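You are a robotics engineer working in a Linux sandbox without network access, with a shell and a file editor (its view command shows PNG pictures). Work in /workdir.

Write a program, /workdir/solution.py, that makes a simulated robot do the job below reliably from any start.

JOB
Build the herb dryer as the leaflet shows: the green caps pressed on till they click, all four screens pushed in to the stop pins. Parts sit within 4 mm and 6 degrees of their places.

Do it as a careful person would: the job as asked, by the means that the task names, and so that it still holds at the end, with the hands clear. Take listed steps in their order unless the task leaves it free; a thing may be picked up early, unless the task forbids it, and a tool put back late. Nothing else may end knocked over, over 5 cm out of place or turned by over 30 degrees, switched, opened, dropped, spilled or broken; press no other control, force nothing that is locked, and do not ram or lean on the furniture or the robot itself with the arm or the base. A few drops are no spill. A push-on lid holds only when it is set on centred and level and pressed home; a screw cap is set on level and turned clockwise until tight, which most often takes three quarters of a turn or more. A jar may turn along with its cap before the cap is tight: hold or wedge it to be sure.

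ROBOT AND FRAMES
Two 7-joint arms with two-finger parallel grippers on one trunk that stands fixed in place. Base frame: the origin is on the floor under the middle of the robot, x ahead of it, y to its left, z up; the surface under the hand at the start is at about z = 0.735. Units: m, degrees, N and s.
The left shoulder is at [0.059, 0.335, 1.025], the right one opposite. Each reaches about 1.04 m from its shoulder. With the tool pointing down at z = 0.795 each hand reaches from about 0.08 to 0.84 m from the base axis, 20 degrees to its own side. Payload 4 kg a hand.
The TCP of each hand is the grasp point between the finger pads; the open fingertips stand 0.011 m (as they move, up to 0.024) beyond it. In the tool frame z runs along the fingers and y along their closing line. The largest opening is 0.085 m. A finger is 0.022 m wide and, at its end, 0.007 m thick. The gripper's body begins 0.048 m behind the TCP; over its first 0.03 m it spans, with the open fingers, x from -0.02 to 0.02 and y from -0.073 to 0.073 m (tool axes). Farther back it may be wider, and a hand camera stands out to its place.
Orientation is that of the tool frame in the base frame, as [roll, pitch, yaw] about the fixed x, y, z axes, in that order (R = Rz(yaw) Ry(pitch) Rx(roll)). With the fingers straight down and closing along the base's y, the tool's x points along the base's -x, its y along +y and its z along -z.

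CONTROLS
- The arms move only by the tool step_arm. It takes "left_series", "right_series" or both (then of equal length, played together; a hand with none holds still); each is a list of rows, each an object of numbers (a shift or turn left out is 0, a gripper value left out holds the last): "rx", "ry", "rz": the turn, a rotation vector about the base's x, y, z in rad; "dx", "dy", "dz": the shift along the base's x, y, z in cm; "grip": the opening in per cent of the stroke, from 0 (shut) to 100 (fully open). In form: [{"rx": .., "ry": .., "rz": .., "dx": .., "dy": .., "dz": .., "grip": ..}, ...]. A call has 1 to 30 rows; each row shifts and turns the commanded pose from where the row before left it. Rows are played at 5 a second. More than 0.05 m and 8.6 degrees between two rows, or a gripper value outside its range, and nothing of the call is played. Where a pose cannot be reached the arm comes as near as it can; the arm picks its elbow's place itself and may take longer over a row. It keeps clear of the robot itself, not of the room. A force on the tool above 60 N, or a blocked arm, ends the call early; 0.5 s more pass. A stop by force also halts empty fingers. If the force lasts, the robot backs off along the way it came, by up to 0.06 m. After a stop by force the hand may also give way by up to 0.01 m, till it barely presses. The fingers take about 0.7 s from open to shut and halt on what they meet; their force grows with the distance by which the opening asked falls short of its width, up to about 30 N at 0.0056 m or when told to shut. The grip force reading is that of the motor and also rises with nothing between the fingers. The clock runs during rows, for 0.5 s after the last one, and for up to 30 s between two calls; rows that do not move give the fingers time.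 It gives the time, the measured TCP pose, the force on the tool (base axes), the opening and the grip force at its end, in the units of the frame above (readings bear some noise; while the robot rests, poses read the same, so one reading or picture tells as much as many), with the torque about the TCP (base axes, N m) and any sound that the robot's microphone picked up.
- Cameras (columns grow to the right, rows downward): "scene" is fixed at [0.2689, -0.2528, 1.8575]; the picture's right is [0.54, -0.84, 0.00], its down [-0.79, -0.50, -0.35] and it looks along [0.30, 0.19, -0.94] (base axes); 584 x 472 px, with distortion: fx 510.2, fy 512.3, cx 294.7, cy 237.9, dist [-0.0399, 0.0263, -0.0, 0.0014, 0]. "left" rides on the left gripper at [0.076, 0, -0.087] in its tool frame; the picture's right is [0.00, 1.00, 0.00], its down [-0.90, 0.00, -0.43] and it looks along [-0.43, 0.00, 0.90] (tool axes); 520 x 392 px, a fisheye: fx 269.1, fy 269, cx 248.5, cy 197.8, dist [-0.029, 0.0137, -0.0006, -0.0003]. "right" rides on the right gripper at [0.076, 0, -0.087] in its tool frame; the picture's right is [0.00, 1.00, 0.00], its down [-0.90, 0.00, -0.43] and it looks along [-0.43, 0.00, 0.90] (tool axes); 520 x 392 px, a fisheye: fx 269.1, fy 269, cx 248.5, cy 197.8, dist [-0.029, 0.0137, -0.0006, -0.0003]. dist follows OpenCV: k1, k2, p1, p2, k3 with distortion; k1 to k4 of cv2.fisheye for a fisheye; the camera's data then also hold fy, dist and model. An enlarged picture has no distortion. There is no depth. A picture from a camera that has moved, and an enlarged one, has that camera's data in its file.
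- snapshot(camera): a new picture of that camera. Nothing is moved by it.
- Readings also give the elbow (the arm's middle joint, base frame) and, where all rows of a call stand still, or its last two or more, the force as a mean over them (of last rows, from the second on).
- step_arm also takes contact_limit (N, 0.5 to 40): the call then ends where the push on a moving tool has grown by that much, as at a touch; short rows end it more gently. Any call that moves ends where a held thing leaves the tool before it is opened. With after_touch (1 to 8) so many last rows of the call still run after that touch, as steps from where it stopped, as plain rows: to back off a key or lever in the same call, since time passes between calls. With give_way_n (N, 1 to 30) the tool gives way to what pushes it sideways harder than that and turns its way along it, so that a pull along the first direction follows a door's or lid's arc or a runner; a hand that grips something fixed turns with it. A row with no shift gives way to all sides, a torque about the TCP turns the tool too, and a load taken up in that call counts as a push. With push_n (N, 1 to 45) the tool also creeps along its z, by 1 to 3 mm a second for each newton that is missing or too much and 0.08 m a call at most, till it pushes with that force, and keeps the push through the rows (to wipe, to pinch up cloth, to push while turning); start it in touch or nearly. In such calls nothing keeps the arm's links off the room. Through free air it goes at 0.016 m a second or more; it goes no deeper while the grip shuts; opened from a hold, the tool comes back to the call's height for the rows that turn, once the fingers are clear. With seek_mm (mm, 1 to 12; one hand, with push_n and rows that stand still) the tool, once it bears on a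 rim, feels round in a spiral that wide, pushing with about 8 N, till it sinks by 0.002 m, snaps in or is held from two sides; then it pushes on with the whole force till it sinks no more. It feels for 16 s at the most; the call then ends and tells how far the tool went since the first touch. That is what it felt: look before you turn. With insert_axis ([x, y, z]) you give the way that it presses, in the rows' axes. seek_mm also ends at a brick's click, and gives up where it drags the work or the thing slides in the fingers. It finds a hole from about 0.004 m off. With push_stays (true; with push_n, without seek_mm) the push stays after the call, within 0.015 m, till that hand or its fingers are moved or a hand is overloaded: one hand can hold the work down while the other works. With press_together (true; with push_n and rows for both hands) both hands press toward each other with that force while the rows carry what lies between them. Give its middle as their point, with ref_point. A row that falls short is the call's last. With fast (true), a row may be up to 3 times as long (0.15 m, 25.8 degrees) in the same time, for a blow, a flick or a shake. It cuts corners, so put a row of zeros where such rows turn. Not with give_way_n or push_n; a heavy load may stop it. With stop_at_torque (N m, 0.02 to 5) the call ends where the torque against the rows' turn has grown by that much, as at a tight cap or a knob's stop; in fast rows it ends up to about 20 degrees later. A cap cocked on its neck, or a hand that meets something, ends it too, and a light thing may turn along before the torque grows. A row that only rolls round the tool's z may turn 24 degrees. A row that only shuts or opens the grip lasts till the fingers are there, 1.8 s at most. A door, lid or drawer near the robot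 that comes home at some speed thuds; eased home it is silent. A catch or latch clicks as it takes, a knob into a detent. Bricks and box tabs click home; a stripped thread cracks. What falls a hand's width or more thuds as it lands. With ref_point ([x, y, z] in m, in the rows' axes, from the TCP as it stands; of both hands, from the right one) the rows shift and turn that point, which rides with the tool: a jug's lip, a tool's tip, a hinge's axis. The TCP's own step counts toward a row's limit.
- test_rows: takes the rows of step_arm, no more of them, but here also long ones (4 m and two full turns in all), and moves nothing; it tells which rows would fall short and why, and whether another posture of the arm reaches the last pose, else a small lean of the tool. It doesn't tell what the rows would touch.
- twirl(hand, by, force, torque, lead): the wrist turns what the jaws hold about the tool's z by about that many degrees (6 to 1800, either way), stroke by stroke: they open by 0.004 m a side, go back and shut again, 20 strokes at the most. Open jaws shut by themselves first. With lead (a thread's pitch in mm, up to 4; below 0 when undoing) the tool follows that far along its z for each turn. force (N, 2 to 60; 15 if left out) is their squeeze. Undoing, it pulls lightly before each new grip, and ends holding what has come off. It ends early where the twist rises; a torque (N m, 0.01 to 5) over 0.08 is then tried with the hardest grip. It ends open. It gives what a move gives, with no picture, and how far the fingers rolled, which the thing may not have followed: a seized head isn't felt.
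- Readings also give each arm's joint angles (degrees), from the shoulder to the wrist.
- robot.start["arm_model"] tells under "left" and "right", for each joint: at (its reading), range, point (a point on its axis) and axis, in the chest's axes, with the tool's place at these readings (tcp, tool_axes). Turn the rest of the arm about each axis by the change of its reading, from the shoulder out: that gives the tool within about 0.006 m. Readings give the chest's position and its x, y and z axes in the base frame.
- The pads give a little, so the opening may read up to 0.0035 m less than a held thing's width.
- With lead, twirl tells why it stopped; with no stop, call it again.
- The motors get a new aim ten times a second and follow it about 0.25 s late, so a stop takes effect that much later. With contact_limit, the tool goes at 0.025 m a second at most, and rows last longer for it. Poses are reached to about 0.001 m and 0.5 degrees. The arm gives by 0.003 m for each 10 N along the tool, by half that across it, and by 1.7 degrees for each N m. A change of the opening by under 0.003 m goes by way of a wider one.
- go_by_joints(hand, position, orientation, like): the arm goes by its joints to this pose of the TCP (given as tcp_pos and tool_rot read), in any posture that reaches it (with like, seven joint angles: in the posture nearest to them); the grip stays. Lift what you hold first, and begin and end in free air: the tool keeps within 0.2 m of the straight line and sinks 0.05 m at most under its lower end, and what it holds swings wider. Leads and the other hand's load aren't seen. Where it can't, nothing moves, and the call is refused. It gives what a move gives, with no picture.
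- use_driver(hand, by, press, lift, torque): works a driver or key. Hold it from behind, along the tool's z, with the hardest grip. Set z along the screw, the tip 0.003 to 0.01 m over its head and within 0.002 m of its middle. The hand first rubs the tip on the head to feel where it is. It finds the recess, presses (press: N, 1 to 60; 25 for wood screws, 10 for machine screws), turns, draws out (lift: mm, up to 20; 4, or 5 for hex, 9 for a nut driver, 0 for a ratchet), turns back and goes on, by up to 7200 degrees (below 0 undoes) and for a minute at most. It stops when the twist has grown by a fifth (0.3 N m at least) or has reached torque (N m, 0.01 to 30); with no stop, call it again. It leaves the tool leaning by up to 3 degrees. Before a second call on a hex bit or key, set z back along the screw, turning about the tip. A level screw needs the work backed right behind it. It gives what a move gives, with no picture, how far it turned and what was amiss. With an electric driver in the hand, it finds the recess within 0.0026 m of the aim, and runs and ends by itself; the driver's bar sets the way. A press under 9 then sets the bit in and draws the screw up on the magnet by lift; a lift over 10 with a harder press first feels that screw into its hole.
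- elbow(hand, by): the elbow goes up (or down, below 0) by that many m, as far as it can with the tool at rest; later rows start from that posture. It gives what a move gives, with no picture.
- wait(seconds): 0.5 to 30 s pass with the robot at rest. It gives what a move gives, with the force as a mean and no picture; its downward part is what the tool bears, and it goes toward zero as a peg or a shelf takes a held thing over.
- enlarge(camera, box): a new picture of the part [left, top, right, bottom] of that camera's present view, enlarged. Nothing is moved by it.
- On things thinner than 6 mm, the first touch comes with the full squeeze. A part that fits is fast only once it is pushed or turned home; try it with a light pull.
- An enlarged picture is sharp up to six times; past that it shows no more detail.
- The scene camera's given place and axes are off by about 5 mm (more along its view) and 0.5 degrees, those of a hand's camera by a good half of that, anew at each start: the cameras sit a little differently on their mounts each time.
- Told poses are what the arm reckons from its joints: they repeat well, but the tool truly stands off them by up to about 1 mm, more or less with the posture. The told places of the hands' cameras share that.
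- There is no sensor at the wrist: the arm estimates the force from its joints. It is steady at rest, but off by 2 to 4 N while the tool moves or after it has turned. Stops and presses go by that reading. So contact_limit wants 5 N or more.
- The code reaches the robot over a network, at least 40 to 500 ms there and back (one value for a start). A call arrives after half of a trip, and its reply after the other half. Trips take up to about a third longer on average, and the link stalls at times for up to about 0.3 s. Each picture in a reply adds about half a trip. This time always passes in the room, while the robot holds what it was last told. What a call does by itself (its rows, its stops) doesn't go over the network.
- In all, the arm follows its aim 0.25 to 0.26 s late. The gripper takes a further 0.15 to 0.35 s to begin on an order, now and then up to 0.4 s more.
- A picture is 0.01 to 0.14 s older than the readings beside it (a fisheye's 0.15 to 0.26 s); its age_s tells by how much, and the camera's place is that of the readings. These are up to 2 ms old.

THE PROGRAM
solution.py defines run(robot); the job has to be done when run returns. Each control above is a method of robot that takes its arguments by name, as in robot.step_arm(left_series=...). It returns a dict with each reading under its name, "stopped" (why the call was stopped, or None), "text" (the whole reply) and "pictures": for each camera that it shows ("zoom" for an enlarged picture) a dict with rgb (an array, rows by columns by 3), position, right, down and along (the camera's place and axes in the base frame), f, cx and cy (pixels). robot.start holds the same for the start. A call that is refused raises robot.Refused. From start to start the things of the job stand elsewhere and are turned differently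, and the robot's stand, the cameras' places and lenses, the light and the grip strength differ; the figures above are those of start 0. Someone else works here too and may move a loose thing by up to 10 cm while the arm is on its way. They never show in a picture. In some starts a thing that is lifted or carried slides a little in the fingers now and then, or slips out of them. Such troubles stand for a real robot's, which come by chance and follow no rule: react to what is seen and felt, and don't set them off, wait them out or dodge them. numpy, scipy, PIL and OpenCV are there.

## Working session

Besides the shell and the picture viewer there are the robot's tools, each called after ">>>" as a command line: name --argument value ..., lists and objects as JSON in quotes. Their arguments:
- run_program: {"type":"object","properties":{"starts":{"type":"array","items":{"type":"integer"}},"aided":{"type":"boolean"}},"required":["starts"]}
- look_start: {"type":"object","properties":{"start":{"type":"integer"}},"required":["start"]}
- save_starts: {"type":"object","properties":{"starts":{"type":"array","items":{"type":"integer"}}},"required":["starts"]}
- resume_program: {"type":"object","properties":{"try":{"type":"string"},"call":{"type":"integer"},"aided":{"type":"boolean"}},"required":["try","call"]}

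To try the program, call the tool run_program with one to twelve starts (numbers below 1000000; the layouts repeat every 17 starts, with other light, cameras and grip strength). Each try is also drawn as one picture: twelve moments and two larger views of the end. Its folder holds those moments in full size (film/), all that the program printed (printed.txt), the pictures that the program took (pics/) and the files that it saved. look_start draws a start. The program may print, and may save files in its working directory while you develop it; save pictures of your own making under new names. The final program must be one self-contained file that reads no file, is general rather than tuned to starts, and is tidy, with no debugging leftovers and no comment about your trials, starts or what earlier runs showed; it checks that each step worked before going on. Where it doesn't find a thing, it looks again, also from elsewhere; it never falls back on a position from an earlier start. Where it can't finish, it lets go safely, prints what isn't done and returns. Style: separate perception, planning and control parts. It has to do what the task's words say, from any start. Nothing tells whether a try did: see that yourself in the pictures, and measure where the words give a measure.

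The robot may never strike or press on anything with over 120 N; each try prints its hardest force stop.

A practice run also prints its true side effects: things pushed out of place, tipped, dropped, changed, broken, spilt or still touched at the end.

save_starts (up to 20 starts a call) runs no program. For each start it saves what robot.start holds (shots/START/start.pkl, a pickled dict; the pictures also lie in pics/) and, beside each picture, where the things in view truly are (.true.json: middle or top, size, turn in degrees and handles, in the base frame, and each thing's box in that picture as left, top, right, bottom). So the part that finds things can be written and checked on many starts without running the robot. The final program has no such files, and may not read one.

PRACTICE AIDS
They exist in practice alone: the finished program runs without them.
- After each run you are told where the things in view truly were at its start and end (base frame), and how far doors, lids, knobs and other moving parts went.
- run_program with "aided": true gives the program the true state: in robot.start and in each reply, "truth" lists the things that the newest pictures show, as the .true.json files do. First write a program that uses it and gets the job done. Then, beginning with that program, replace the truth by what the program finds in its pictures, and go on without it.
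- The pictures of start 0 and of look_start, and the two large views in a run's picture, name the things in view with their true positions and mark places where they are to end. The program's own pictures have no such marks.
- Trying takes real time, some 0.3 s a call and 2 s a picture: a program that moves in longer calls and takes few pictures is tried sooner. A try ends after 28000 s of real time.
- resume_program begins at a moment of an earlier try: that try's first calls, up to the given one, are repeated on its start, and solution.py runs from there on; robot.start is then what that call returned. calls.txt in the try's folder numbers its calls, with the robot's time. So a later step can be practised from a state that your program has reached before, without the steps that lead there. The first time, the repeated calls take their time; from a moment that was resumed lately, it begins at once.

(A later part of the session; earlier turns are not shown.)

```bash
cd /workdir && cat src/a_geometry.py
```

```text
"""Builds the herb dryer: side frames, top rails, caps, stop pins, then the four screens.

The file has five parts: geometry (poses and the shapes of the kit), perception (finding and
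measuring parts in the hand cameras), planning (grasps, postures, free paths), control (moving
one arm) and the job itself. Poses are 4 x 4 matrices in the robot's base frame, lengths are in
metres and angles in degrees; only the tables of shapes are in millimetres.
"""
import functools
import itertools
import re
from collections import namedtuple

import cv2
import numpy as np
from scipy.optimize import least_squares
from scipy.sparse.csgraph import dijkstra
from scipy.spatial.transform import Rotation

# ======================================================================================
# Geometry
# ======================================================================================

MM = 0.001
UP = np.array([0.0, 0.0, 1.0])
LEVEL = np.eye(4)
HANDS = ("left", "right")
TABLE_HEIGHT = 0.735


def norm(v):
    return np.linalg.norm(v, axis=-1)


def unit(v):
    return v / np.maximum(norm(v), 1e-12)[..., None]


def shift(x=0.0, y=0.0, z=0.0):
    pose = np.eye(4)
    pose[:3, 3] = x, y, z
    return pose


def turn(axes, degrees):
    pose = np.eye(4)
    pose[:3, :3] = Rotation.from_euler(axes, degrees, degrees=True).as_matrix()
    return pose


def inv(pose):
    return np.linalg.inv(pose)


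def apply(pose, points):
    """Maps points by one pose, or a list of points by each pose of a stack."""
    offset = pose[:3, 3] if pose.ndim == 2 else pose[..., None, :3, 3]
    return np.asarray(points, float) @ np.swapaxes(pose[..., :3, :3], -1, -2) + offset


def from_twist(twist):
    """The pose for a shift and a rotation vector (rad), given as six numbers."""
    pose = shift(*twist[:3])
    pose[:3, :3] = Rotation.from_rotvec(twist[3:]).as_matrix()
    return pose


def to_twist(pose):
    return np.r_[pose[:3, 3], Rotation.from_matrix(pose[:3, :3]).as_rotvec()]


def step_between(start, end):
    """The shift and the rotation vector, in base axes, that lead from one pose to another."""
    spin = Rotation.from_matrix(end[:3, :3] @ start[:3, :3].T).as_rotvec()
    return np.r_[end[:3, 3] - start[:3, 3], spin]


def stepped(pose, step):
    """The pose after such a step."""
    result = from_twist(step) @ pose
    result[:3, 3] = pose[:3, 3] + step[:3]
    return result


def angle_between(a, b):
    return np.degrees(np.arccos(np.clip(np.sum(unit(a) * unit(b), axis=-1), -1, 1)))


def heading(v):
    return np.degrees(np.arctan2(v[1], v[0]))


def roll_pitch_yaw(pose):
    yaw = heading(pose[:, 0])
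    rest = turn("z", -yaw) @ pose
    return np.array([heading((rest[1, 1], -rest[1, 2])), heading((rest[0, 0], -rest[2, 0])), yaw])


def along(point, axis):
    """A pose at the point whose z runs along the axis."""
    tilt = angle_between(axis, UP)
    return shift(*point) @ turn("ZYZ", [heading(axis), tilt, -heading(axis)])


def ring(x, y, z, radius, count=48):
    a = np.linspace(0, 2 * np.pi, count + 1)
    return np.c_[x + radius * np.cos(a), y + radius * np.sin(a), np.full(count + 1, float(z))]


def rectangle(x0, x1, y0, y1, z):
    return [(x0, y0, z), (x1, y0, z), (x1, y1, z), (x0, y1, z), (x0, y0, z)]


def lathe(x, y, profile):
    """The vertices of a turned piece with the given (radius, height) profile."""
    return np.vstack([ring(x, y, z, radius) for radius, z in profile])


def fillet(radius, z, size):
    """The profile of a rounded rim: an upper one for a size above 0, else a lower one."""
    return [(radius - abs(size) * (1 - np.cos(a)), z - size * (1 - np.sin(a)))
            for a in np.linspace(0, np.pi / 2, 6)]


class Shape:
    """A rigid form.

    Its volume is made of boxes (x0, x1, y0, y1, z0, z1) and upright rods (x, y, z0, z1, radius).
    It is recognised by sharp edges, by the outlines of round pieces and by the colours at points
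    inside it. It can lie in the attitudes of `rests` and is the same after each of `twins`."""

    def __init__(self, name, boxes=(), rods=(), edges=(), rounds=(), colours=None, rests=(LEVEL,),
                 twins=(LEVEL,)):
        self.name, self.rests, self.twins = name, rests, np.asarray(twins)
        self.boxes = np.array(boxes, float).reshape(-1, 3, 2) * MM
        self.rods = np.array(rods, float).reshape(-1, 5) * MM
        segments = [pair for line in edges for pair in zip(line[:-1], line[1:])]
        self.segments = np.array(segments, float).reshape(-1, 2, 3) * MM
        self.rounds = [np.array(vertices, float) * MM for vertices in rounds]
        self.colours = {name: np.array(at, float) * MM for name, at in (colours or {}).items()}
        bounds = np.array([*self.boxes, *[[(x - r, x + r), (y - r, y + r), (z0, z1)]
                                          for x, y, z0, z1, r in self.rods]])
        self.corners = np.array([corner for box in bounds for corner in itertools.product(*box)])
        self.low, self.high = self.corners.min(0), self.corners.max(0)
        self.middle, self.radius = (self.low + self.high) / 2, norm(self.high - self.low) / 2

    def surface(self):
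        """Points on the volume's skin, closer together on small pieces."""
        def span(a, b):
            return np.linspace(a, b, int(np.ceil((b - a) / (10 * MM) + 0.5)) + 1)

        points = []
        for box in self.boxes:
            grid = np.stack(np.meshgrid(*[span(*ends) for ends in box]), -1).reshape(-1, 3)
            points.append(grid[np.isclose(grid[..., None], box).any((1, 2))])
        for x, y, z0, z1, radius in self.rods:
            count = max(12, int(2 * np.pi * radius / (10 * MM)))
            points += [ring(x, y, z, radius, count)[1:] for z in span(z0, z1)]
        return np.vstack(points)

    def lying(self, rest):
        """The pose in which it lies on the plane z = 0, with its middle over the origin."""
        x, y, _ = apply(rest, self.middle)
        return shift(-x, -y, -apply(rest, self.surface)[:, 2].min()) @ rest

    def distance(self, points):
        """The signed distance of each point from the volume."""
        at = np.ascontiguousarray(points.T)
        gaps = [np.maximum(box[:, :1] - at, at - box[:, 1:]) for box in self.boxes]
        gaps += [np.array([np.hypot(at[0] - x, at[1] - y) - radius,
                           np.maximum(z0 - at[2], at[2] - z1)])
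                 for x, y, z0, z1, radius in self.rods]
        return np.min([np.sqrt((np.maximum(gap, 0) ** 2).sum(0)) + np.minimum(gap.max(0), 0)
                       for gap in gaps], axis=0)

    def hides(self, points, eye, own=False, skin=0.25 * MM):
        """Tells for each point whether its line of sight to the eye runs through the volume.
        The shape's own points are not hidden by the piece that they lie in."""
        ray = eye - points + 1e-12
        crossings = []
        for box in self.boxes:
            t = (box + (skin, -skin) - points[..., None]) / ray[..., None]
            crossings.append((t.min(2).max(1), t.max(2).min(1)))
        for x, y, z0, z1, radius in self.rods:
            t = (np.array([z0 + skin, z1 - skin]) - points[:, 2:]) / ray[:, 2:]
            offset, speed = points[:, :2] - (x, y), norm(ray[:, :2])
            nearest = -np.sum(offset * ray[:, :2], axis=1) / speed ** 2
            miss = norm(offset + nearest[:, None] * ray[:, :2])
            half = np.sqrt(np.maximum((radius - skin) ** 2 - miss ** 2, 0)) / speed
            crossings.append((np.maximum(t.min(1), nearest - half),
                              np.minimum(t.max(1), nearest + half)))
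        return np.any([((enter if own else leave) > 0) & (enter < leave) & (leave < 1)
                       for enter, leave in crossings], axis=0)

    def outline(self, eye):
        """The line segments that can show as edges from the eye."""
        segments = [self.segments]
        for vertices in self.rounds:
            local = apply(inv(along(eye, vertices.mean(0) - eye)), vertices)
            flat = (1000 * local[:, :2] / local[:, 2:]).astype(np.float32)
            corners = vertices[cv2.convexHull(flat, returnPoints=False)[:, 0]]
            segments.append(np.stack([corners, np.roll(corners, -1, axis=0)], axis=1))
        return np.vstack(segments)


class Body:
    """A shape at a pose."""

    def __init__(self, shape, pose):
        self.shape, self.pose = shape, pose

    @property
    def middle(self):
        return apply(self.pose, self.shape.middle)

    @property
    def surface(self):
        return apply(self.pose, self.shape.surface)

    @property
    def corners(self):
        return apply(self.pose, self.shape.corners)

    @property
    def top(self):
        return self.pose @ shift(z=self.shape.high[2])

    def distance(self, points, horizon):
        """The signed distance of each point from the body, up to the horizon."""
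        local = apply(inv(self.pose), points)
        inside = (local > self.shape.low - horizon) & (local < self.shape.high + horizon)
        near = inside[..., 0] & inside[..., 1] & inside[..., 2]
        distances = np.full(near.shape, float(horizon))
        if near.any():
            distances[near] = np.minimum(self.shape.distance(local[near]), horizon)
        return distances

    def is_under(self, point):
        at = apply(inv(self.pose), point)
        return np.all((at > self.shape.low)[:2] & (at < self.shape.high)[:2])

    def nearest_twin(self, pose):
        """Of all poses that look like the given one, that which is nearest to the body's own."""
        if self.shape.twins is ROUND:
            relative = inv(self.pose) @ pose
            return self.pose @ along(relative[:3, 3], relative[:3, 2])
        return max(pose @ self.shape.twins, key=lambda twin: np.trace(inv(self.pose) @ twin))

    def is_near(self, pose, mm, degrees):
        twin = self.nearest_twin(pose)
        return (norm(apply(twin, self.shape.middle) - self.middle) < mm * MM
                and norm(step_between(self.pose, twin)[3:]) < np.radians(degrees))

    def hides(self, points, eye, own=False):
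        return self.shape.hides(apply(inv(self.pose), points), apply(inv(self.pose), eye), own)

    def edge_points(self, eye, spacing, within=None, most=1200):
        """Evenly spaced points on the edges that face the eye, and the edges' directions.
        `within` tells which points are wanted at all."""
        ends = apply(self.pose, self.shape.outline(apply(inv(self.pose), eye)))
        runs = ends[:, 1] - ends[:, 0]
        spans = np.r_[0, np.cumsum(norm(np.cross(runs, unit(ends.mean(1) - eye))) + 1e-9)]
        place = np.interp(np.arange(0.3 * MM, spans[-1], spacing), spans, np.arange(len(spans)))
        index = place.astype(int)
        points = ends[index, 0] + (place - index)[:, None] * runs[index]
        chosen = np.flatnonzero(within(points)) if within else np.arange(len(points))
        chosen = chosen[::len(chosen) // most + 1]
        chosen = chosen[~self.hides(points[chosen], eye, own=True)]
        return points[chosen], unit(runs[index[chosen]])


def bodies_near(bodies, points, horizon):
    """Those of the bodies that come within the horizon of the points' bounding box."""
    coordinates = np.ascontiguousarray(points.reshape(-1, 3).T)
    low, high = coordinates.min(1) - horizon, coordinates.max(1) + horizon
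    return [body for body in bodies
            if np.all((corners := body.corners).min(0) < high) and np.all(corners.max(0) > low)]


def clearance(bodies, points, horizon):
    """The distance of each point from the nearest of the bodies, up to the horizon."""
    distances = np.full(points.shape[:-1], float(horizon))
    for body in bodies_near(bodies, points, horizon):
        distances = np.minimum(distances, body.distance(points, horizon))
    return distances


ROUND = np.array([turn("z", angle) for angle in range(0, 360, 15)])


# The base's frame lies in the middle of its top face, with x from the label to the pin holes.
BASE = Shape(
    "base", boxes=[(-78, 78, -110, 110, -26, 0)],
    edges=[rectangle(-78, 78, -110, 110, 0), rectangle(-61, 61, 76, 86, 0),
           rectangle(-61, 61, -86, -76, 0), ring(48, 35, 0, 5), ring(48, -35, 0, 5)],
    colours={"brown": list(itertools.product((-70, 0, 70), (-100, -50, 0, 50, 100), (-1,)))})
SLOT_DEPTH = 18 * MM
DRYER = Shape("whole dryer", boxes=[(-80, 78, -110, 110, 0, 180)])

# The work board, its holders, the table and the walls with their shelves are given in the frame
# that the base has at the start.
BOARD = Shape("work board", boxes=[(-210, 90, -400, 400, -35, -26)])
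HOLDERS = Shape("holders", boxes=[(-41, 61, y - 5, y + 5, -26, -7) for y in (-350, -330, 330, 350)]
                + [(-119, -91, y - 14, y + 14, -26, 19) for y in (-340, 340)])
TABLE = Shape("table", boxes=[(-250, 550, -570, 630, -200, -35)])
WALLS = Shape("walls", boxes=[(-900, 550, 615, 900, -200, 1200), (540, 800, -900, 900, -200, 1200),
                              (205, 550, -900, 900, 700, 1200), (330, 550, -900, 900, 590, 700)])
TRUNK = Shape("trunk", boxes=[(-150, 150, -450, 450, 600, 750)],
              rods=[(-50, 0, 700, 2000, 50), (59, -335, 700, 1080, 55), (59, 335, 700, 1080, 55)])
LINK = Shape("link", rods=[(0, 0, -50, 370, 60)])

# The leaflet stands on the middle of its lower edge and leans back.
LEAFLET = Shape(
    "leaflet", boxes=[(0, 30, -210, 210, 0, 300)], rests=[turn("y", 30)],
    edges=[[(0, -210, 150), (0, -210, 0), (0, 210, 0), (0, 210, 150)]],
    colours={"white": [(0, y, z) for y in range(-200, 201, 50) for z in (8, 20)]})

# A side frame stands on its origin, with the runners toward its +y.
RUNNER_TOPS = (27.5, 59.5, 91.5, 123.5)
FRAME = Shape(
    "side frame",
    boxes=[(-60, 60, -4.5, 4.5, 0, 29), (-60, 60, -4.5, 4.5, 143, 164.7),
           (-60, -38.2, -4.5, 4.5, 0, 164.7), (38.2, 60, -4.5, 4.5, 0, 164.7)]
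    + [(-x, x, 4, 13.5, z - 6, z - drop) for z in RUNNER_TOPS for x, drop in ((60, 3), (52, 0))],
    rods=[(x, 0, 164, 186, 4) for x in (-48.2, 48.2)],
    edges=[[(-x, y, z0), (-x, y, z1), (x, y, z1), (x, y, z0), (-x, y, z0)]
           for y in (-4.45, 4.45) for x, z0, z1 in ((60, 0, 164.7), (38.2, 29, 143))]
    + [[(x, -4.5, z), (x, 4.5, z)] for x in (-60, 60) for z in (0, 164.7)]
    + [rectangle(-60, 60, 4.5, 13.5, z - 6) for z in RUNNER_TOPS]
    + [[(-60, 13.5, z - 6), (-60, 13.5, z - 3), (-52, 13.5, z), (52, 13.5, z), (60, 13.5, z - 3),
        (60, 13.5, z - 6)] for z in RUNNER_TOPS]
    + [[(-60, 13.5, z - 3), (-60, 4.5, z - 3), (-52, 4.5, z), (52, 4.5, z), (60, 4.5, z - 3),
        (60, 13.5, z - 3)] for z in RUNNER_TOPS]
    + [ring(x, 0, 187, 2.5) for x in (-48.2, 48.2)],
    rounds=[lathe(x, 0, [(4, 164.8), (4, 184.7), (2.5, 187)]) for x in (-48.2, 48.2)],
    colours={"yellow": [(x, 0, z) for x in (-49, 49) for z in (12, 40, 72, 104, 150)],
             "brown": [(0, 9, z - 3) for z in RUNNER_TOPS[1:]]},
    rests=[turn("x", 90), turn("x", -90)])

# A rail's origin is its middle; it runs along y.
RAIL = Shape(
    "top rail", boxes=[(-10, 10, -98, 98, -6, 6)],
    edges=[rectangle(-10, 10, -98, 98, z) for z in (-6, 6)]
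    + [[(x, y, -6), (x, y, 6)] for x in (-10, 10) for y in (-98, 98)]
    + [ring(0, y, z, 5.1) for y in (-81, -35, 35, 81) for z in (-6, 6)],
    colours={"brown": [(0, y, 0) for y in (-92, -65, -50, -15, 15, 50, 65, 92)]},
    rests=[LEVEL, turn("y", 90)], twins=[LEVEL] + [turn(axis, 180) for axis in "xyz"])

# A cap's origin is its middle; its mouth faces -z.
CAP = Shape(
    "green cap", rods=[(0, 0, -9, 9, 9.5)], edges=[ring(0, 0, -9, 4.8)],
    rounds=[lathe(0, 0, fillet(9.5, -9, -0.5) + fillet(9.5, 9, 2))],
    colours={"green": ring(0, 0, 0, 5.5, 6)[1:]},
    rests=[LEVEL, turn("y", 90), turn("y", 180)], twins=ROUND)

# A pin's origin is its tip.
PIN = Shape(
    "stop pin", rods=[(0, 0, 0, 176, 3.5), (0, 0, 175, 191, 9)],
    rounds=[lathe(0, 0, [(2, 0), (3.5, 3), (3.5, 175)]),
            lathe(0, 0, [(9, 175)] + fillet(9, 191, 2))],
    colours={"red": ring(0, 0, 183, 4, 4)[1:]}, rests=[turn("y", 88.2)], twins=ROUND)

# A screen's origin is the middle of its underside; the handle points along -x.
SCREEN_RIM = [(-50, -72), (-42, -75), (42, -75), (50, -72), (50, 72), (42, 75), (-42, 75),
              (-50, 72), (-50, -72)]
SCREEN = Shape(
    "screen",
    boxes=[(-50, -41, -72, 72, 0, 16), (41, 50, -72, 72, 0, 16), (-43, 43, -75, -66, 0, 16),
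           (-43, 43, 66, 75, 0, 16), (-43, 43, -68, 68, 0, 2), (-74, -49, -8.5, 8.5, 0, 16)],
    edges=[[(x, y, z) for x, y in SCREEN_RIM] for z in (0, 16)]
    + [rectangle(-41, 41, -66, 66, 16)],
    rounds=[np.vstack([lathe(x, y, fillet(1.5, 0, -1.5) + fillet(1.5, 16, 1.5))[::3]
                       for x in (-72.5, -51.5) for y in (-7, 7)])],
    colours={"yellow": [(x, y, 8) for x in (-45.5, 45.5) for y in (-55, -25, 25, 55)]
             + [(x, y, 8) for x in (-25, 25) for y in (-70.5, 70.5)], "brown": [(-62, 0, 8)]},
    rests=[LEVEL, turn("x", 180), turn("y", 90)])

KIT = {FRAME: 2, PIN: 2, SCREEN: 4, RAIL: 2, CAP: 4}
IN_HOLDERS = {
    FRAME: [shift(0.01, 0, -0.026) @ turn("z", yaw) @ shift(y=-0.34) for yaw in (0, 180)],
    PIN: [shift(-0.105, y, -0.026) for y in (-0.34, 0.34)]}

# In the tool frame: the hand camera, and its line of sight that passes well clear of the fingers.
CAMERA = shift(0.076, 0, -0.0865) @ turn("YZ", [-25.5, 90])
SIGHT = CAMERA @ turn("x", 13)


def fingertip(gap):
    """How far the fingertips stand beyond the TCP at this opening."""
    return np.sqrt(0.05715 ** 2 - (gap / 2 - 0.005) ** 2) - 0.033


@functools.lru_cache(maxsize=None)
def gripper_shape(gap_mm):
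    """The hand with its cameras and the wrist, in the tool frame."""
    half, tip = gap_mm / 2, fingertip(gap_mm * MM) / MM
    finger = [(11, half, half + 7, tip - 38, tip), (11, half + 6, half + 14, tip - 38, tip - 6),
              (18, half, half + 31, tip - 52, tip - 32),
              (19, min(half, 14), max(half + 32, 56), -50, tip - 50)]
    return Shape(
        "gripper",
        boxes=[(-x, x, *sorted((side * y0, side * y1)), z0, z1)
               for side in (-1, 1) for x, y0, y1, z0, z1 in finger]
        + [(-20, 20, -73, 73, -95, -48), (60, 98, -15, 15, -116, -76), (35, 62, -8, 8, -125, -100),
           (35, 80, -48, 48, -162, -128), (-57, -32, -15, 15, -120, -77)],
        rods=[(0, 0, -270, -88, 38)])


def gripper(gap):
    return gripper_shape(int(round(np.clip(gap / MM, 0, 85))))
```

```bash
cd /workdir && cat src/b_fit.py src/g_steps.py
```

```text
# ======================================================================================
# Perception
# ======================================================================================

Fit = namedtuple("Fit", "pose support covariance")

# Ranges of redness and of yellowness, counted from the colour of the work board.
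COLOURS = {"brown": ((0.08, 0.33), (-0.35, 0.6)), "yellow": ((-0.2, 0.05), (0.06, 2)),
           "green": ((-9, -0.27), (-0.26, 2)), "red": ((0.4, 9), (-2, 2)),
           "white": ((-0.09, 0.06), (-0.46, -0.12))}


def sample(image, pixels):
    pixels = pixels.astype(np.float32)
    return cv2.remap(image, pixels[..., 0], pixels[..., 1], cv2.INTER_CUBIC)


def tint(rgb):
    """Redness and yellowness; neither changes much with shade."""
    red, green, blue = np.moveaxis(np.log(np.maximum(rgb, 0) + 4.0), -1, 0)
    return np.stack([red - green - 0.45 * (green - blue), green - blue], axis=-1)


def wood_tint(rgb):
    """The tint of the pale wood: the commonest in a wide picture that is yellowish but not red."""
    tints = tint(cv2.blur(np.asarray(rgb, np.float32), (3, 3)))[np.mean(rgb, axis=-1) > 50]
    tints = tints[tints[:, 1] > np.percentile(tints[:, 1], 97) - 0.25]
    return np.median(tints[tints[:, 0] < np.percentile(tints[:, 0], 10) + 0.12], axis=0)


def has_colour(tints, name):
    low, high = np.transpose(COLOURS[name])
    return np.all((tints > low) & (tints < high), axis=-1)


def contrast(rgb, blur):
    """Relative slopes of brightness and of two colour differences, along columns and rows."""
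    mix = np.array([[1, 1, 1], [3, -3, 0], [1.5, 1.5, -3]], np.float32) / 3
    image = cv2.GaussianBlur(rgb @ mix.T, (0, 0), blur)
    level = np.maximum(cv2.GaussianBlur(image[..., 0], (0, 0), 4 * blur + 4), 0)[..., None] + 15
    gain = 2.5 * np.hypot(blur, 1) / 8 / level
    return [(cv2.Sobel(image, -1, *order) * gain).astype(np.float32) for order in ((1, 0), (0, 1))]


def edge_response(slopes, across):
    """How clearly (0 to 1) the slopes show an edge that lies across the given direction."""
    u, v = across[..., :1], across[..., 1:]
    strength = np.maximum(norm(u * slopes[0] + v * slopes[1])
                          - norm(v * slopes[0] - u * slopes[1]), 0)
    return strength / (strength + 0.15)


class View:
    """A picture with the camera's pose, the gripper that stands in it and the board's tint.
    `doubt` is how far (mm) the things in it may seem off their places."""

    def __init__(self, picture, pose, hand, board_tint):
        self.rgb = np.asarray(picture["rgb"], np.float32)
        self.focal, self.centre = picture["f"], np.array([picture["cx"], picture["cy"]])
        self.fisheye = picture["dist"] if picture.get("model") == "fisheye" else None
        self.size = np.array(self.rgb.shape[1::-1])
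        self.pose, self.hand, self.board_tint = pose, hand, board_tint
        self.doubt, self._slopes = 0.8, {}

    @property
    def eye(self):
        return self.pose[:3, 3]

    def project(self, points):
        local = apply(inv(self.pose), points)
        if self.fisheye is None:
            return self.focal * local[..., :2] / np.maximum(local[..., 2:], 1e-3) + self.centre
        angle = np.arctan2(norm(local[..., :2]), local[..., 2])
        radius = angle * np.polyval([*self.fisheye[::-1], 1], np.minimum(angle, 1.3) ** 2)
        return self.focal * radius[..., None] * unit(local[..., :2]) + self.centre

    def contains(self, points):
        pixels = self.project(points)
        return np.all((pixels > 3) & (pixels < self.size - 4), axis=-1)

    def sees(self, points, bodies):
        """Tells which points are in the picture and hidden by neither the bodies nor the hand."""
        seen = self.contains(points)
        for body in bodies_near([self.hand, *bodies], np.vstack([points, self.eye]), 0):
            seen[seen] = ~body.hides(points[seen], self.eye)
        return seen

    def slopes(self, blur):
        if blur not in self._slopes:
            self._slopes[blur] = contrast(self.rgb, blur)
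        return self._slopes[blur]

    def colours(self, points):
        """The mean colour of a few pixels around each point."""
        patch = self.project(points)[:, None] + ring(0, 0, 0, 1.2, 6)[1:, :2]
        return sample(self.rgb, patch).mean(1)


class EdgeProbes:
    """Short scans across the edges that a body should show, `reach` to either side.

    points: where each scan crosses its edge; normals: the direction in space that it measures;
    pixel: what one pixel spans there; response: the edge strength (0 to 1) along the scan."""

    STEPS = 24

    def __init__(self, body, views, others, reach):
        scans = [self._scan(body, view, others, reach) for view in views]
        self.points, self.normals, self.pixel, self.step, self.response = (
            np.concatenate(column) for column in zip(*scans))

    def _scan(self, body, view, others, reach):
        spacing = max(0.5 * MM, 0.8 * norm(body.middle - view.eye) / view.focal)
        points, tangents = body.edge_points(view.eye, min(spacing, MM), view.contains)
        seen = view.sees(points, others)
        points, tangents = points[seen], tangents[seen]
        if not len(points):
            return points, points, np.zeros(0), np.zeros(0), np.zeros((0, 2 * self.STEPS + 1))
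        normals = unit(np.cross(tangents, points - view.eye))
        pixels = view.project(points)
        across = unit(view.project(points + 1e-4 * tangents) - pixels)[:, ::-1] * (1, -1)
        scale = np.sum((view.project(points + 1e-4 * normals) - pixels) * across, axis=1) / 1e-4
        pixel = 1 / np.abs(scale)
        step = np.maximum(reach, 3 * pixel) / self.STEPS
        offsets = np.outer(step * scale, np.arange(-self.STEPS, self.STEPS + 1))
        scan = pixels[:, None] + offsets[..., None] * across[:, None]
        blur = 0.9 * 2 ** np.clip(np.round(np.log2(np.median(step / pixel))), 0, 3)
        slopes = [sample(image, scan) for image in view.slopes(blur)]
        return points, normals, pixel, step, edge_response(slopes, across[:, None])

    def jacobian(self, frame):
        """How far each edge moves along its normal for a twist of the body about the frame."""
        normals = self.normals @ frame[:3, :3]
        return np.c_[normals, np.cross(apply(inv(frame), self.points), normals)]

    def best_twist(self, frame, spread):
        """Searches the twists within the spread for the one that lays most edges on edges."""
        rng = np.random.default_rng(0)
        moves = (self.jacobian(frame) / self.step[:, None]).astype(np.float32)
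        rows = np.arange(len(moves))
        best = np.zeros((1, 6))
        for width, blur in ((1.0, 3.0), (0.4, 2.0), (0.2, 1.2), (0.1, 0.8), (0.04, 0.8)):
            response = cv2.GaussianBlur(self.response, (15, 1), blur)
            response[:, 0] = response[:, -1] = response.mean(1)
            twists = best[rng.integers(len(best), size=1500)]
            twists = np.vstack([best, twists + rng.normal(size=twists.shape) * spread * width])
            columns = (twists.astype(np.float32) @ moves.T + self.STEPS + 0.5).astype(np.int32)
            score = response[rows, np.clip(columns, 0, 2 * self.STEPS)].mean(1)
            score -= 0.001 * np.sum((twists / spread) ** 2, axis=1)
            best = twists[np.argsort(-score)[:25]]
        return best[0]

    def nearest_edges(self):
        """The offset and the strength of the clearest edge near the middle of each scan."""
        before, here, after = self.response[:, :-2], self.response[:, 1:-1], self.response[:, 2:]
        columns = np.arange(1 - self.STEPS, self.STEPS)
        peaks = np.where((here > before) & (here >= after), here, 0)
        best = np.argmax(peaks / (1 + (2.5 * columns / self.STEPS) ** 2), axis=1)
        at = np.arange(len(best)), best
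        between = (after[at] - before[at]) / np.maximum(2 * here[at] - before[at] - after[at], 1e-6)
        return (columns[best] + np.clip(between / 2, -1, 1)) * self.step, peaks[at]


def leeway(mm, degrees):
    """The spread of a twist: shifts along and turns about a frame's three axes."""
    return np.r_[np.ones(3) * mm * MM, np.ones(3) * np.radians(degrees)]


def fit_body(body, views, others, spread, frame=None):
    """Moves a body, by about the spread at most, till its edges lie on those in the views.

    The spread is taken about the frame (the body's own if left out); the other bodies may hide
    edges, but not the ground under it. An outline may seem to swell a little, so its size says
    little about its distance. The support is the share of the expected edges that were found."""
    frame = body.pose if frame is None else frame
    others = [other for other in others
              if not (other.shape in (BOARD, TABLE) and other.is_under(body.middle))]
    twist, unseen = np.zeros(6), Fit(body.pose, 0.0, np.diag(spread ** 2))

    def moved():
        return Body(body.shape, frame @ from_twist(twist) @ inv(frame) @ body.pose)

    def probe(reach):
        return EdgeProbes(moved(), views, others, reach)

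    probes = probe(MM)
    if len(probes.points) < 20:
        return unseen
    reach = np.clip(2.5 * np.percentile(norm(probes.jacobian(frame) * spread), 80), 2 * MM, 0.04)
    search = spread
    while reach > 1.9 * MM and len((probes := probe(reach)).points) >= 20:
        twist = to_twist(from_twist(probes.best_twist(frame, search)) @ from_twist(twist))
        reach, search = reach / 3, search / 3
    for reach in (2 * MM, 1.2 * MM, 0.8 * MM, 0.8 * MM):
        probes = probe(reach)
        if len(probes.points) < 20:
            return unseen
        offsets, strength = probes.nearest_edges()
        swell = np.sum(probes.normals * unit(probes.points - moved().middle), axis=1)
        jacobian, change = np.c_[probes.jacobian(frame), swell], np.zeros(7)
        prior = np.r_[spread, 0.25 * MM] ** -2
        noise = np.hypot(0.4 * probes.pixel, 0.12 * MM)
        for slack in (3.0, 2.0, 1.5, 1.5):
            misfit = (offsets - jacobian @ change) / (slack * noise)
            weights = strength ** 2 / (1 + misfit ** 2) / noise ** 2 * 0.2
            normal = jacobian.T @ (weights[:, None] * jacobian) + np.diag(prior)
            change = inv(normal) @ (jacobian.T @ (weights * offsets) - np.r_[twist, 0] * prior)
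        twist = to_twist(from_twist(change[:6]) @ from_twist(twist))
    found = (strength > 0.3) & (np.abs(offsets - jacobian @ change) < 2.5 * noise)
    return Fit(moved().pose, found.mean(), inv(normal[:6, :6]))


def best_of(fits):
    return max(fits, key=lambda fit: fit.support)


def fit_warily(body, views, others, narrow, wide, frame):
    """Fits within the narrow spread, or within the wide one where that does clearly better."""
    fit = fit_body(body, views, others, narrow, frame)
    other = fit_body(body, views, others, wide, frame) if fit.support < 0.92 else fit
    return other if other.support > fit.support + 0.08 else fit


def covariance_about(target, spread, source):
    """The covariance, about the target frame, of twists that spread about the source frame."""
    link = inv(target) @ source
    twists = np.array([to_twist(link @ from_twist(one) @ inv(link)) for one in np.diag(spread)])
    return twists.T @ twists


def fit_together(body, outlooks, others, spread, frame, point):
    """Fits a body in each outlook (a list of views from one place) and blends the results. An
    outlook is trusted most near the point, and little along its line of sight. Where outlooks
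    disagree, the support is less; one that cannot see the body counts as undecided."""
    fits = [fit_body(body, views, others, spread, frame) for views in outlooks]
    twists = np.array([to_twist(inv(frame) @ fit.pose @ inv(body.pose) @ frame) for fit in fits])
    prior, weights, pulls = np.diag(spread ** -2), [], []
    for (view, *_), fit, twist in zip(outlooks, fits, twists):
        doubt = covariance_about(frame, leeway((view.doubt, view.doubt, 3), (0.5, 0.5, 0.2)),
                                 along(point, view.eye - point))
        evidence = inv(fit.covariance) - prior
        damping = inv(np.eye(6) + evidence @ doubt)
        weights.append(damping @ evidence)
        pulls.append(damping @ inv(fit.covariance) @ twist)
    covariance = inv(prior + sum(weights))
    blend = covariance @ sum(pulls)
    discord = sum(misfit @ weight @ misfit for misfit, weight in zip(twists - blend, weights))
    return Fit(frame @ from_twist(blend) @ inv(frame) @ body.pose,
               np.mean([fit.support or 0.5 for fit in fits]) - 0.002 * discord, covariance)


def fit_held(part, tool, hold, outlooks, others, point):
    """Finds how a part sits between the pads: still as it was gripped, unless the outlooks clearly
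    show that it has slid or turned."""
    def fit_from(pose):
        return fit_together(Body(part.shape, pose), outlooks, others,
                            leeway((1.5, 1, 1.5), (0.8, 1.2, 0.8)), tool, point)

    gripped = Body(part.shape, tool @ hold)
    steady = fit_from(gripped.pose)
    if steady.support > 0.91:
        return steady
    starts = [fit_body(gripped, views, others, leeway((5, 1, 5), (1, 8, 1)), tool).pose
              for views in outlooks + [sum(outlooks, [])] * (len(outlooks) > 1)]
    if not part.is_near(gripped.pose, 4, 3):
        starts.append(part.pose)
    slid = best_of(map(fit_from, starts))
    return slid if slid.support > steady.support + 0.1 / len(outlooks) else steady


def is_exact(shape, fit):
    """Whether a fit from close by can be trusted. A cap looks much the same however it lies."""
    return fit.support > (0.7 if shape is CAP else 0.5)


# ======================================================================================
# The job
# ======================================================================================

# An opening on a part's way to its seat: how far from the seat the part is when it enters, the
# points of the part that enter, and the bodies that form the opening.
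Gate = namedtuple("Gate", "distance lead guides")


class Step:
    """The fitting of one part. It goes to its seat along a straight way, against `direction`.

    standoff: how far before a gate it is lined up; probe: how far it is put in before that is
    checked; end: how far before the seat it is let go (below 0, the yielding arm aims beyond it);
    slack: how far its `mark` may end from its place (mm, along the base's axes); side: -1 on the
    right, 1 on the left; guides: the bodies that fix the seat; part: the body that sits there once
    the step is done; misfits: those that would not hold there."""

    direction, standoff, probe, end = UP, 7 * MM, 6 * MM, -3 * MM
    mark, slack = (0, 0, 0), (3, 3, 2.5)

    def __init__(self, name, base, side=0):
        self.name, self.base, self.side = name, base, side
        self.part, self.misfits = None, []
        self.setbacks, self.tried_spots = 0, []

    @property
    def way(self):
        """From the seat to where the part is well clear of its guides."""
        return (self.gates()[0].distance + max(self.standoff, 18 * MM)) * self.direction

    def before_seat(self, distance):
        return shift(*distance * self.direction) @ self.seat()

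    def held_at(self, distance):
        """How the part is to be held at this distance from its seat."""
        return self.before_seat(distance)

    def stages_of_entry(self):
        """A part of this kind at each gate and in the seat."""
        return [Body(self.shape, self.before_seat(distance))
                for distance in [0] + [gate.distance for gate in self.gates()]]

    def surroundings(self, gate, radius):
        """Points around a gate's opening and around the lead of the part that waits before it."""
        leads = np.vstack([apply(self.held_at(gate.distance + ahead), gate.lead)
                           for ahead in (MM, self.standoff)])
        return (leads[:, None] + radius * np.vstack([np.eye(3), -np.eye(3)])).reshape(-1, 3)

    def offset(self, part):
        return apply(part.pose, self.mark) - apply(self.seat(), self.mark)

    def distance_left(self, part, gate=None):
        """How far the part, or its lead for a gate, has still to go."""
        if gate is None:
            return self.offset(part) @ self.direction
        entering = self.held_at(gate.distance)
        pose = Body(self.shape, entering).nearest_twin(part.pose)
        return gate.distance + np.max((apply(pose, gate.lead) - apply(entering, gate.lead))
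                                      @ self.direction)

    def is_entered(self, part):
        """Whether the part is somewhere between its first gate and its seat."""
        distance = np.clip(self.distance_left(part), 0, self.gates()[0].distance)
        return part.shape is self.shape and part.is_near(self.before_seat(distance), 12, 12)

    def is_seated(self, part):
        offset = self.offset(part) @ self.base.pose[:3, :3]
        return np.all(np.abs(offset) / MM < self.slack) and part.is_near(self.seat(), 12, 6)

    def resting_pose(self, part):
        """The seated part's pose, rid of what is only an error of measurement."""
        return self.seat()


class FrameStep(Step):
    """A frame tends to lean toward its runners. Set against the slot's inner wall, it cannot."""

    shape, probe, slack = FRAME, 5 * MM, (3.5, 3.5, 3.5)

    def __init__(self, name, base, side):
        super().__init__(name, base, side)
        self.guides = [base]

    def gates(self):
        return [Gate(SLOT_DEPTH, [(-0.06, 0, 0), (0.06, 0, 0)], self.guides)]

    def seat(self):
        return (self.base.pose @ shift(0, 0.081 * self.side, -SLOT_DEPTH)
                @ turn("z", 90 + 90 * self.side))

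    def held_at(self, distance):
        at_wall = shift(y=2.5 * MM) @ turn("x", 1.1) if distance < 10 * MM else LEVEL
        return self.before_seat(distance) @ at_wall

    def resting_pose(self, part):
        x, y, _ = apply(inv(self.seat()) @ part.pose, (0, 0, 0.18))
        return self.seat() @ along((x, 0, 0), np.array([0, y, 0.18]))

    def point(self, x, z):
        """A point in the fitted frame's middle plane; x counts toward the rear of the dryer."""
        return apply(self.part.pose, np.array([-self.side * x, 0, z]) * MM)


class RailStep(Step):
    """A rail is hooked aslant over the right dowel, which it then draws along till its other hole
    is over the left one."""

    shape, slack = RAIL, (3.5, 3.5, 3)

    def __init__(self, name, base, frames, x):
        super().__init__(name, base)
        self.frames, self.x = frames, x

    @property
    def guides(self):
        return [frame.part for frame in self.frames]

    def gates(self):
        return [Gate((22.3 - 7 * frame.side) * MM, [(0, 0.081 * frame.side, -0.006)], [frame.part])
                for frame in self.frames]

    def seat(self):
        right, left = (frame.point(self.x, 170.7) for frame in self.frames)
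        return shift(*(right + left) / 2) @ turn("z", heading(left - right) - 90)

    def held_at(self, distance):
        pose = self.before_seat(distance)
        if distance < 8 * MM:
            return pose @ shift(y=-(inv(self.base.pose) @ pose)[1, 3])
        frame = self.frames[0 if distance > 23 * MM else 1]
        x, y, _ = apply(inv(pose), frame.point(self.x, 185))
        return pose @ shift(x, y - 0.081 * frame.side) @ turn("x", 5)

    def resting_pose(self, part):
        pose = Body(RAIL, self.seat()).nearest_twin(part.pose)
        return shift(*pose[:2, 3], self.seat()[2, 3]) @ turn("z", heading(pose[:, 1]) - 90)


class CapStep(Step):
    """A cap looks the same whether it has snapped on or only lies on its dowel."""

    shape, standoff, probe = CAP, 24 * MM, 5 * MM

    def __init__(self, name, base, frame, rail):
        super().__init__(name, base, frame.side)
        self.frame, self.rail, self.snapped = frame, rail, False

    def is_seated(self, part):
        return self.snapped and super().is_seated(part)

    @property
    def guides(self):
        return [self.frame.part, self.rail.part]

    def gates(self):
        return [Gate(10.3 * MM, [(0, 0, -0.009)], [self.frame.part])]

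    def seat(self):
        return shift(*self.frame.point(self.rail.x, 185.7))


class PinStep(Step):
    """Once a pin is in both its holes, it slides the last bit by itself."""

    shape, standoff, end = PIN, 10 * MM, 8 * MM
    mark, slack = (0, 0, 0.183), (5, 5, 4)

    def __init__(self, name, base, rail, side):
        super().__init__(name, base, side)
        self.rail = rail

    @property
    def guides(self):
        return [self.rail.part]

    def holes(self):
        lower = apply(self.base.pose, (0.048, 0.035 * self.side, 0))
        return lower, apply(self.rail.part.pose, (0, 0.035 * self.side, 0.006))

    @property
    def direction(self):
        lower, upper = self.holes()
        return unit(upper - lower)

    def gates(self):
        return [Gate(175 * MM, [(0, 0, 0)], self.guides), Gate(16.3 * MM, [(0, 0, 0)], [self.base])]

    def seat(self):
        return along(self.holes()[1], self.direction) @ shift(z=-0.175)


class ScreenStep(Step):
    """A screen is carried in just above its runners and let down on them near the pins."""

    shape, standoff, probe, end, slack = SCREEN, 10 * MM, 25 * MM, -2 * MM, (4, 3.5, 3)

    def __init__(self, name, base, frames, height):
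        super().__init__(name, base)
        self.frames, self.height = frames, height

    @property
    def guides(self):
        return [frame.part for frame in self.frames]

    @property
    def direction(self):
        return -self.base.pose[:3, 0]

    def gates(self):
        return [Gate(105 * MM, [(0.05, y, 0.016) for y in (-0.065, 0.065)], self.guides)]

    def seat(self):
        middle = np.mean([frame.point(0, self.height) for frame in self.frames], axis=0)
        _, y, z = apply(inv(self.base.pose), middle)
        return self.base.pose @ shift(-5 * MM, y, z)

    def is_seated(self, part):
        return super().is_seated(part) and self.distance_left(part) < 2 * MM

    def held_at(self, distance):
        return shift(z=(3 if distance > 10 * MM else 0.5) * MM) @ self.before_seat(distance)


def assembly_steps(base):
    """The steps in the order of the leaflet."""
    sides = {"right": -1, "left": 1}
    frames = [FrameStep(f"{name} side frame", base, side) for name, side in sides.items()]
    rails = [RailStep(f"{name} rail", base, frames, x)
             for name, x in (("rear", 48.2), ("front", -48.2))]
    caps = [CapStep(f"{name} cap of the {rail.name}", base, frame, rail)
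            for rail in rails for name, frame in zip(sides, frames)]
    pins = [PinStep(f"{name} stop pin", base, rails[0], side) for name, side in sides.items()]
    screens = [ScreenStep(f"screen {number}", base, frames, height)
               for number, height in enumerate(RUNNER_TOPS, 1)]
    return frames + rails + caps + pins + screens
```

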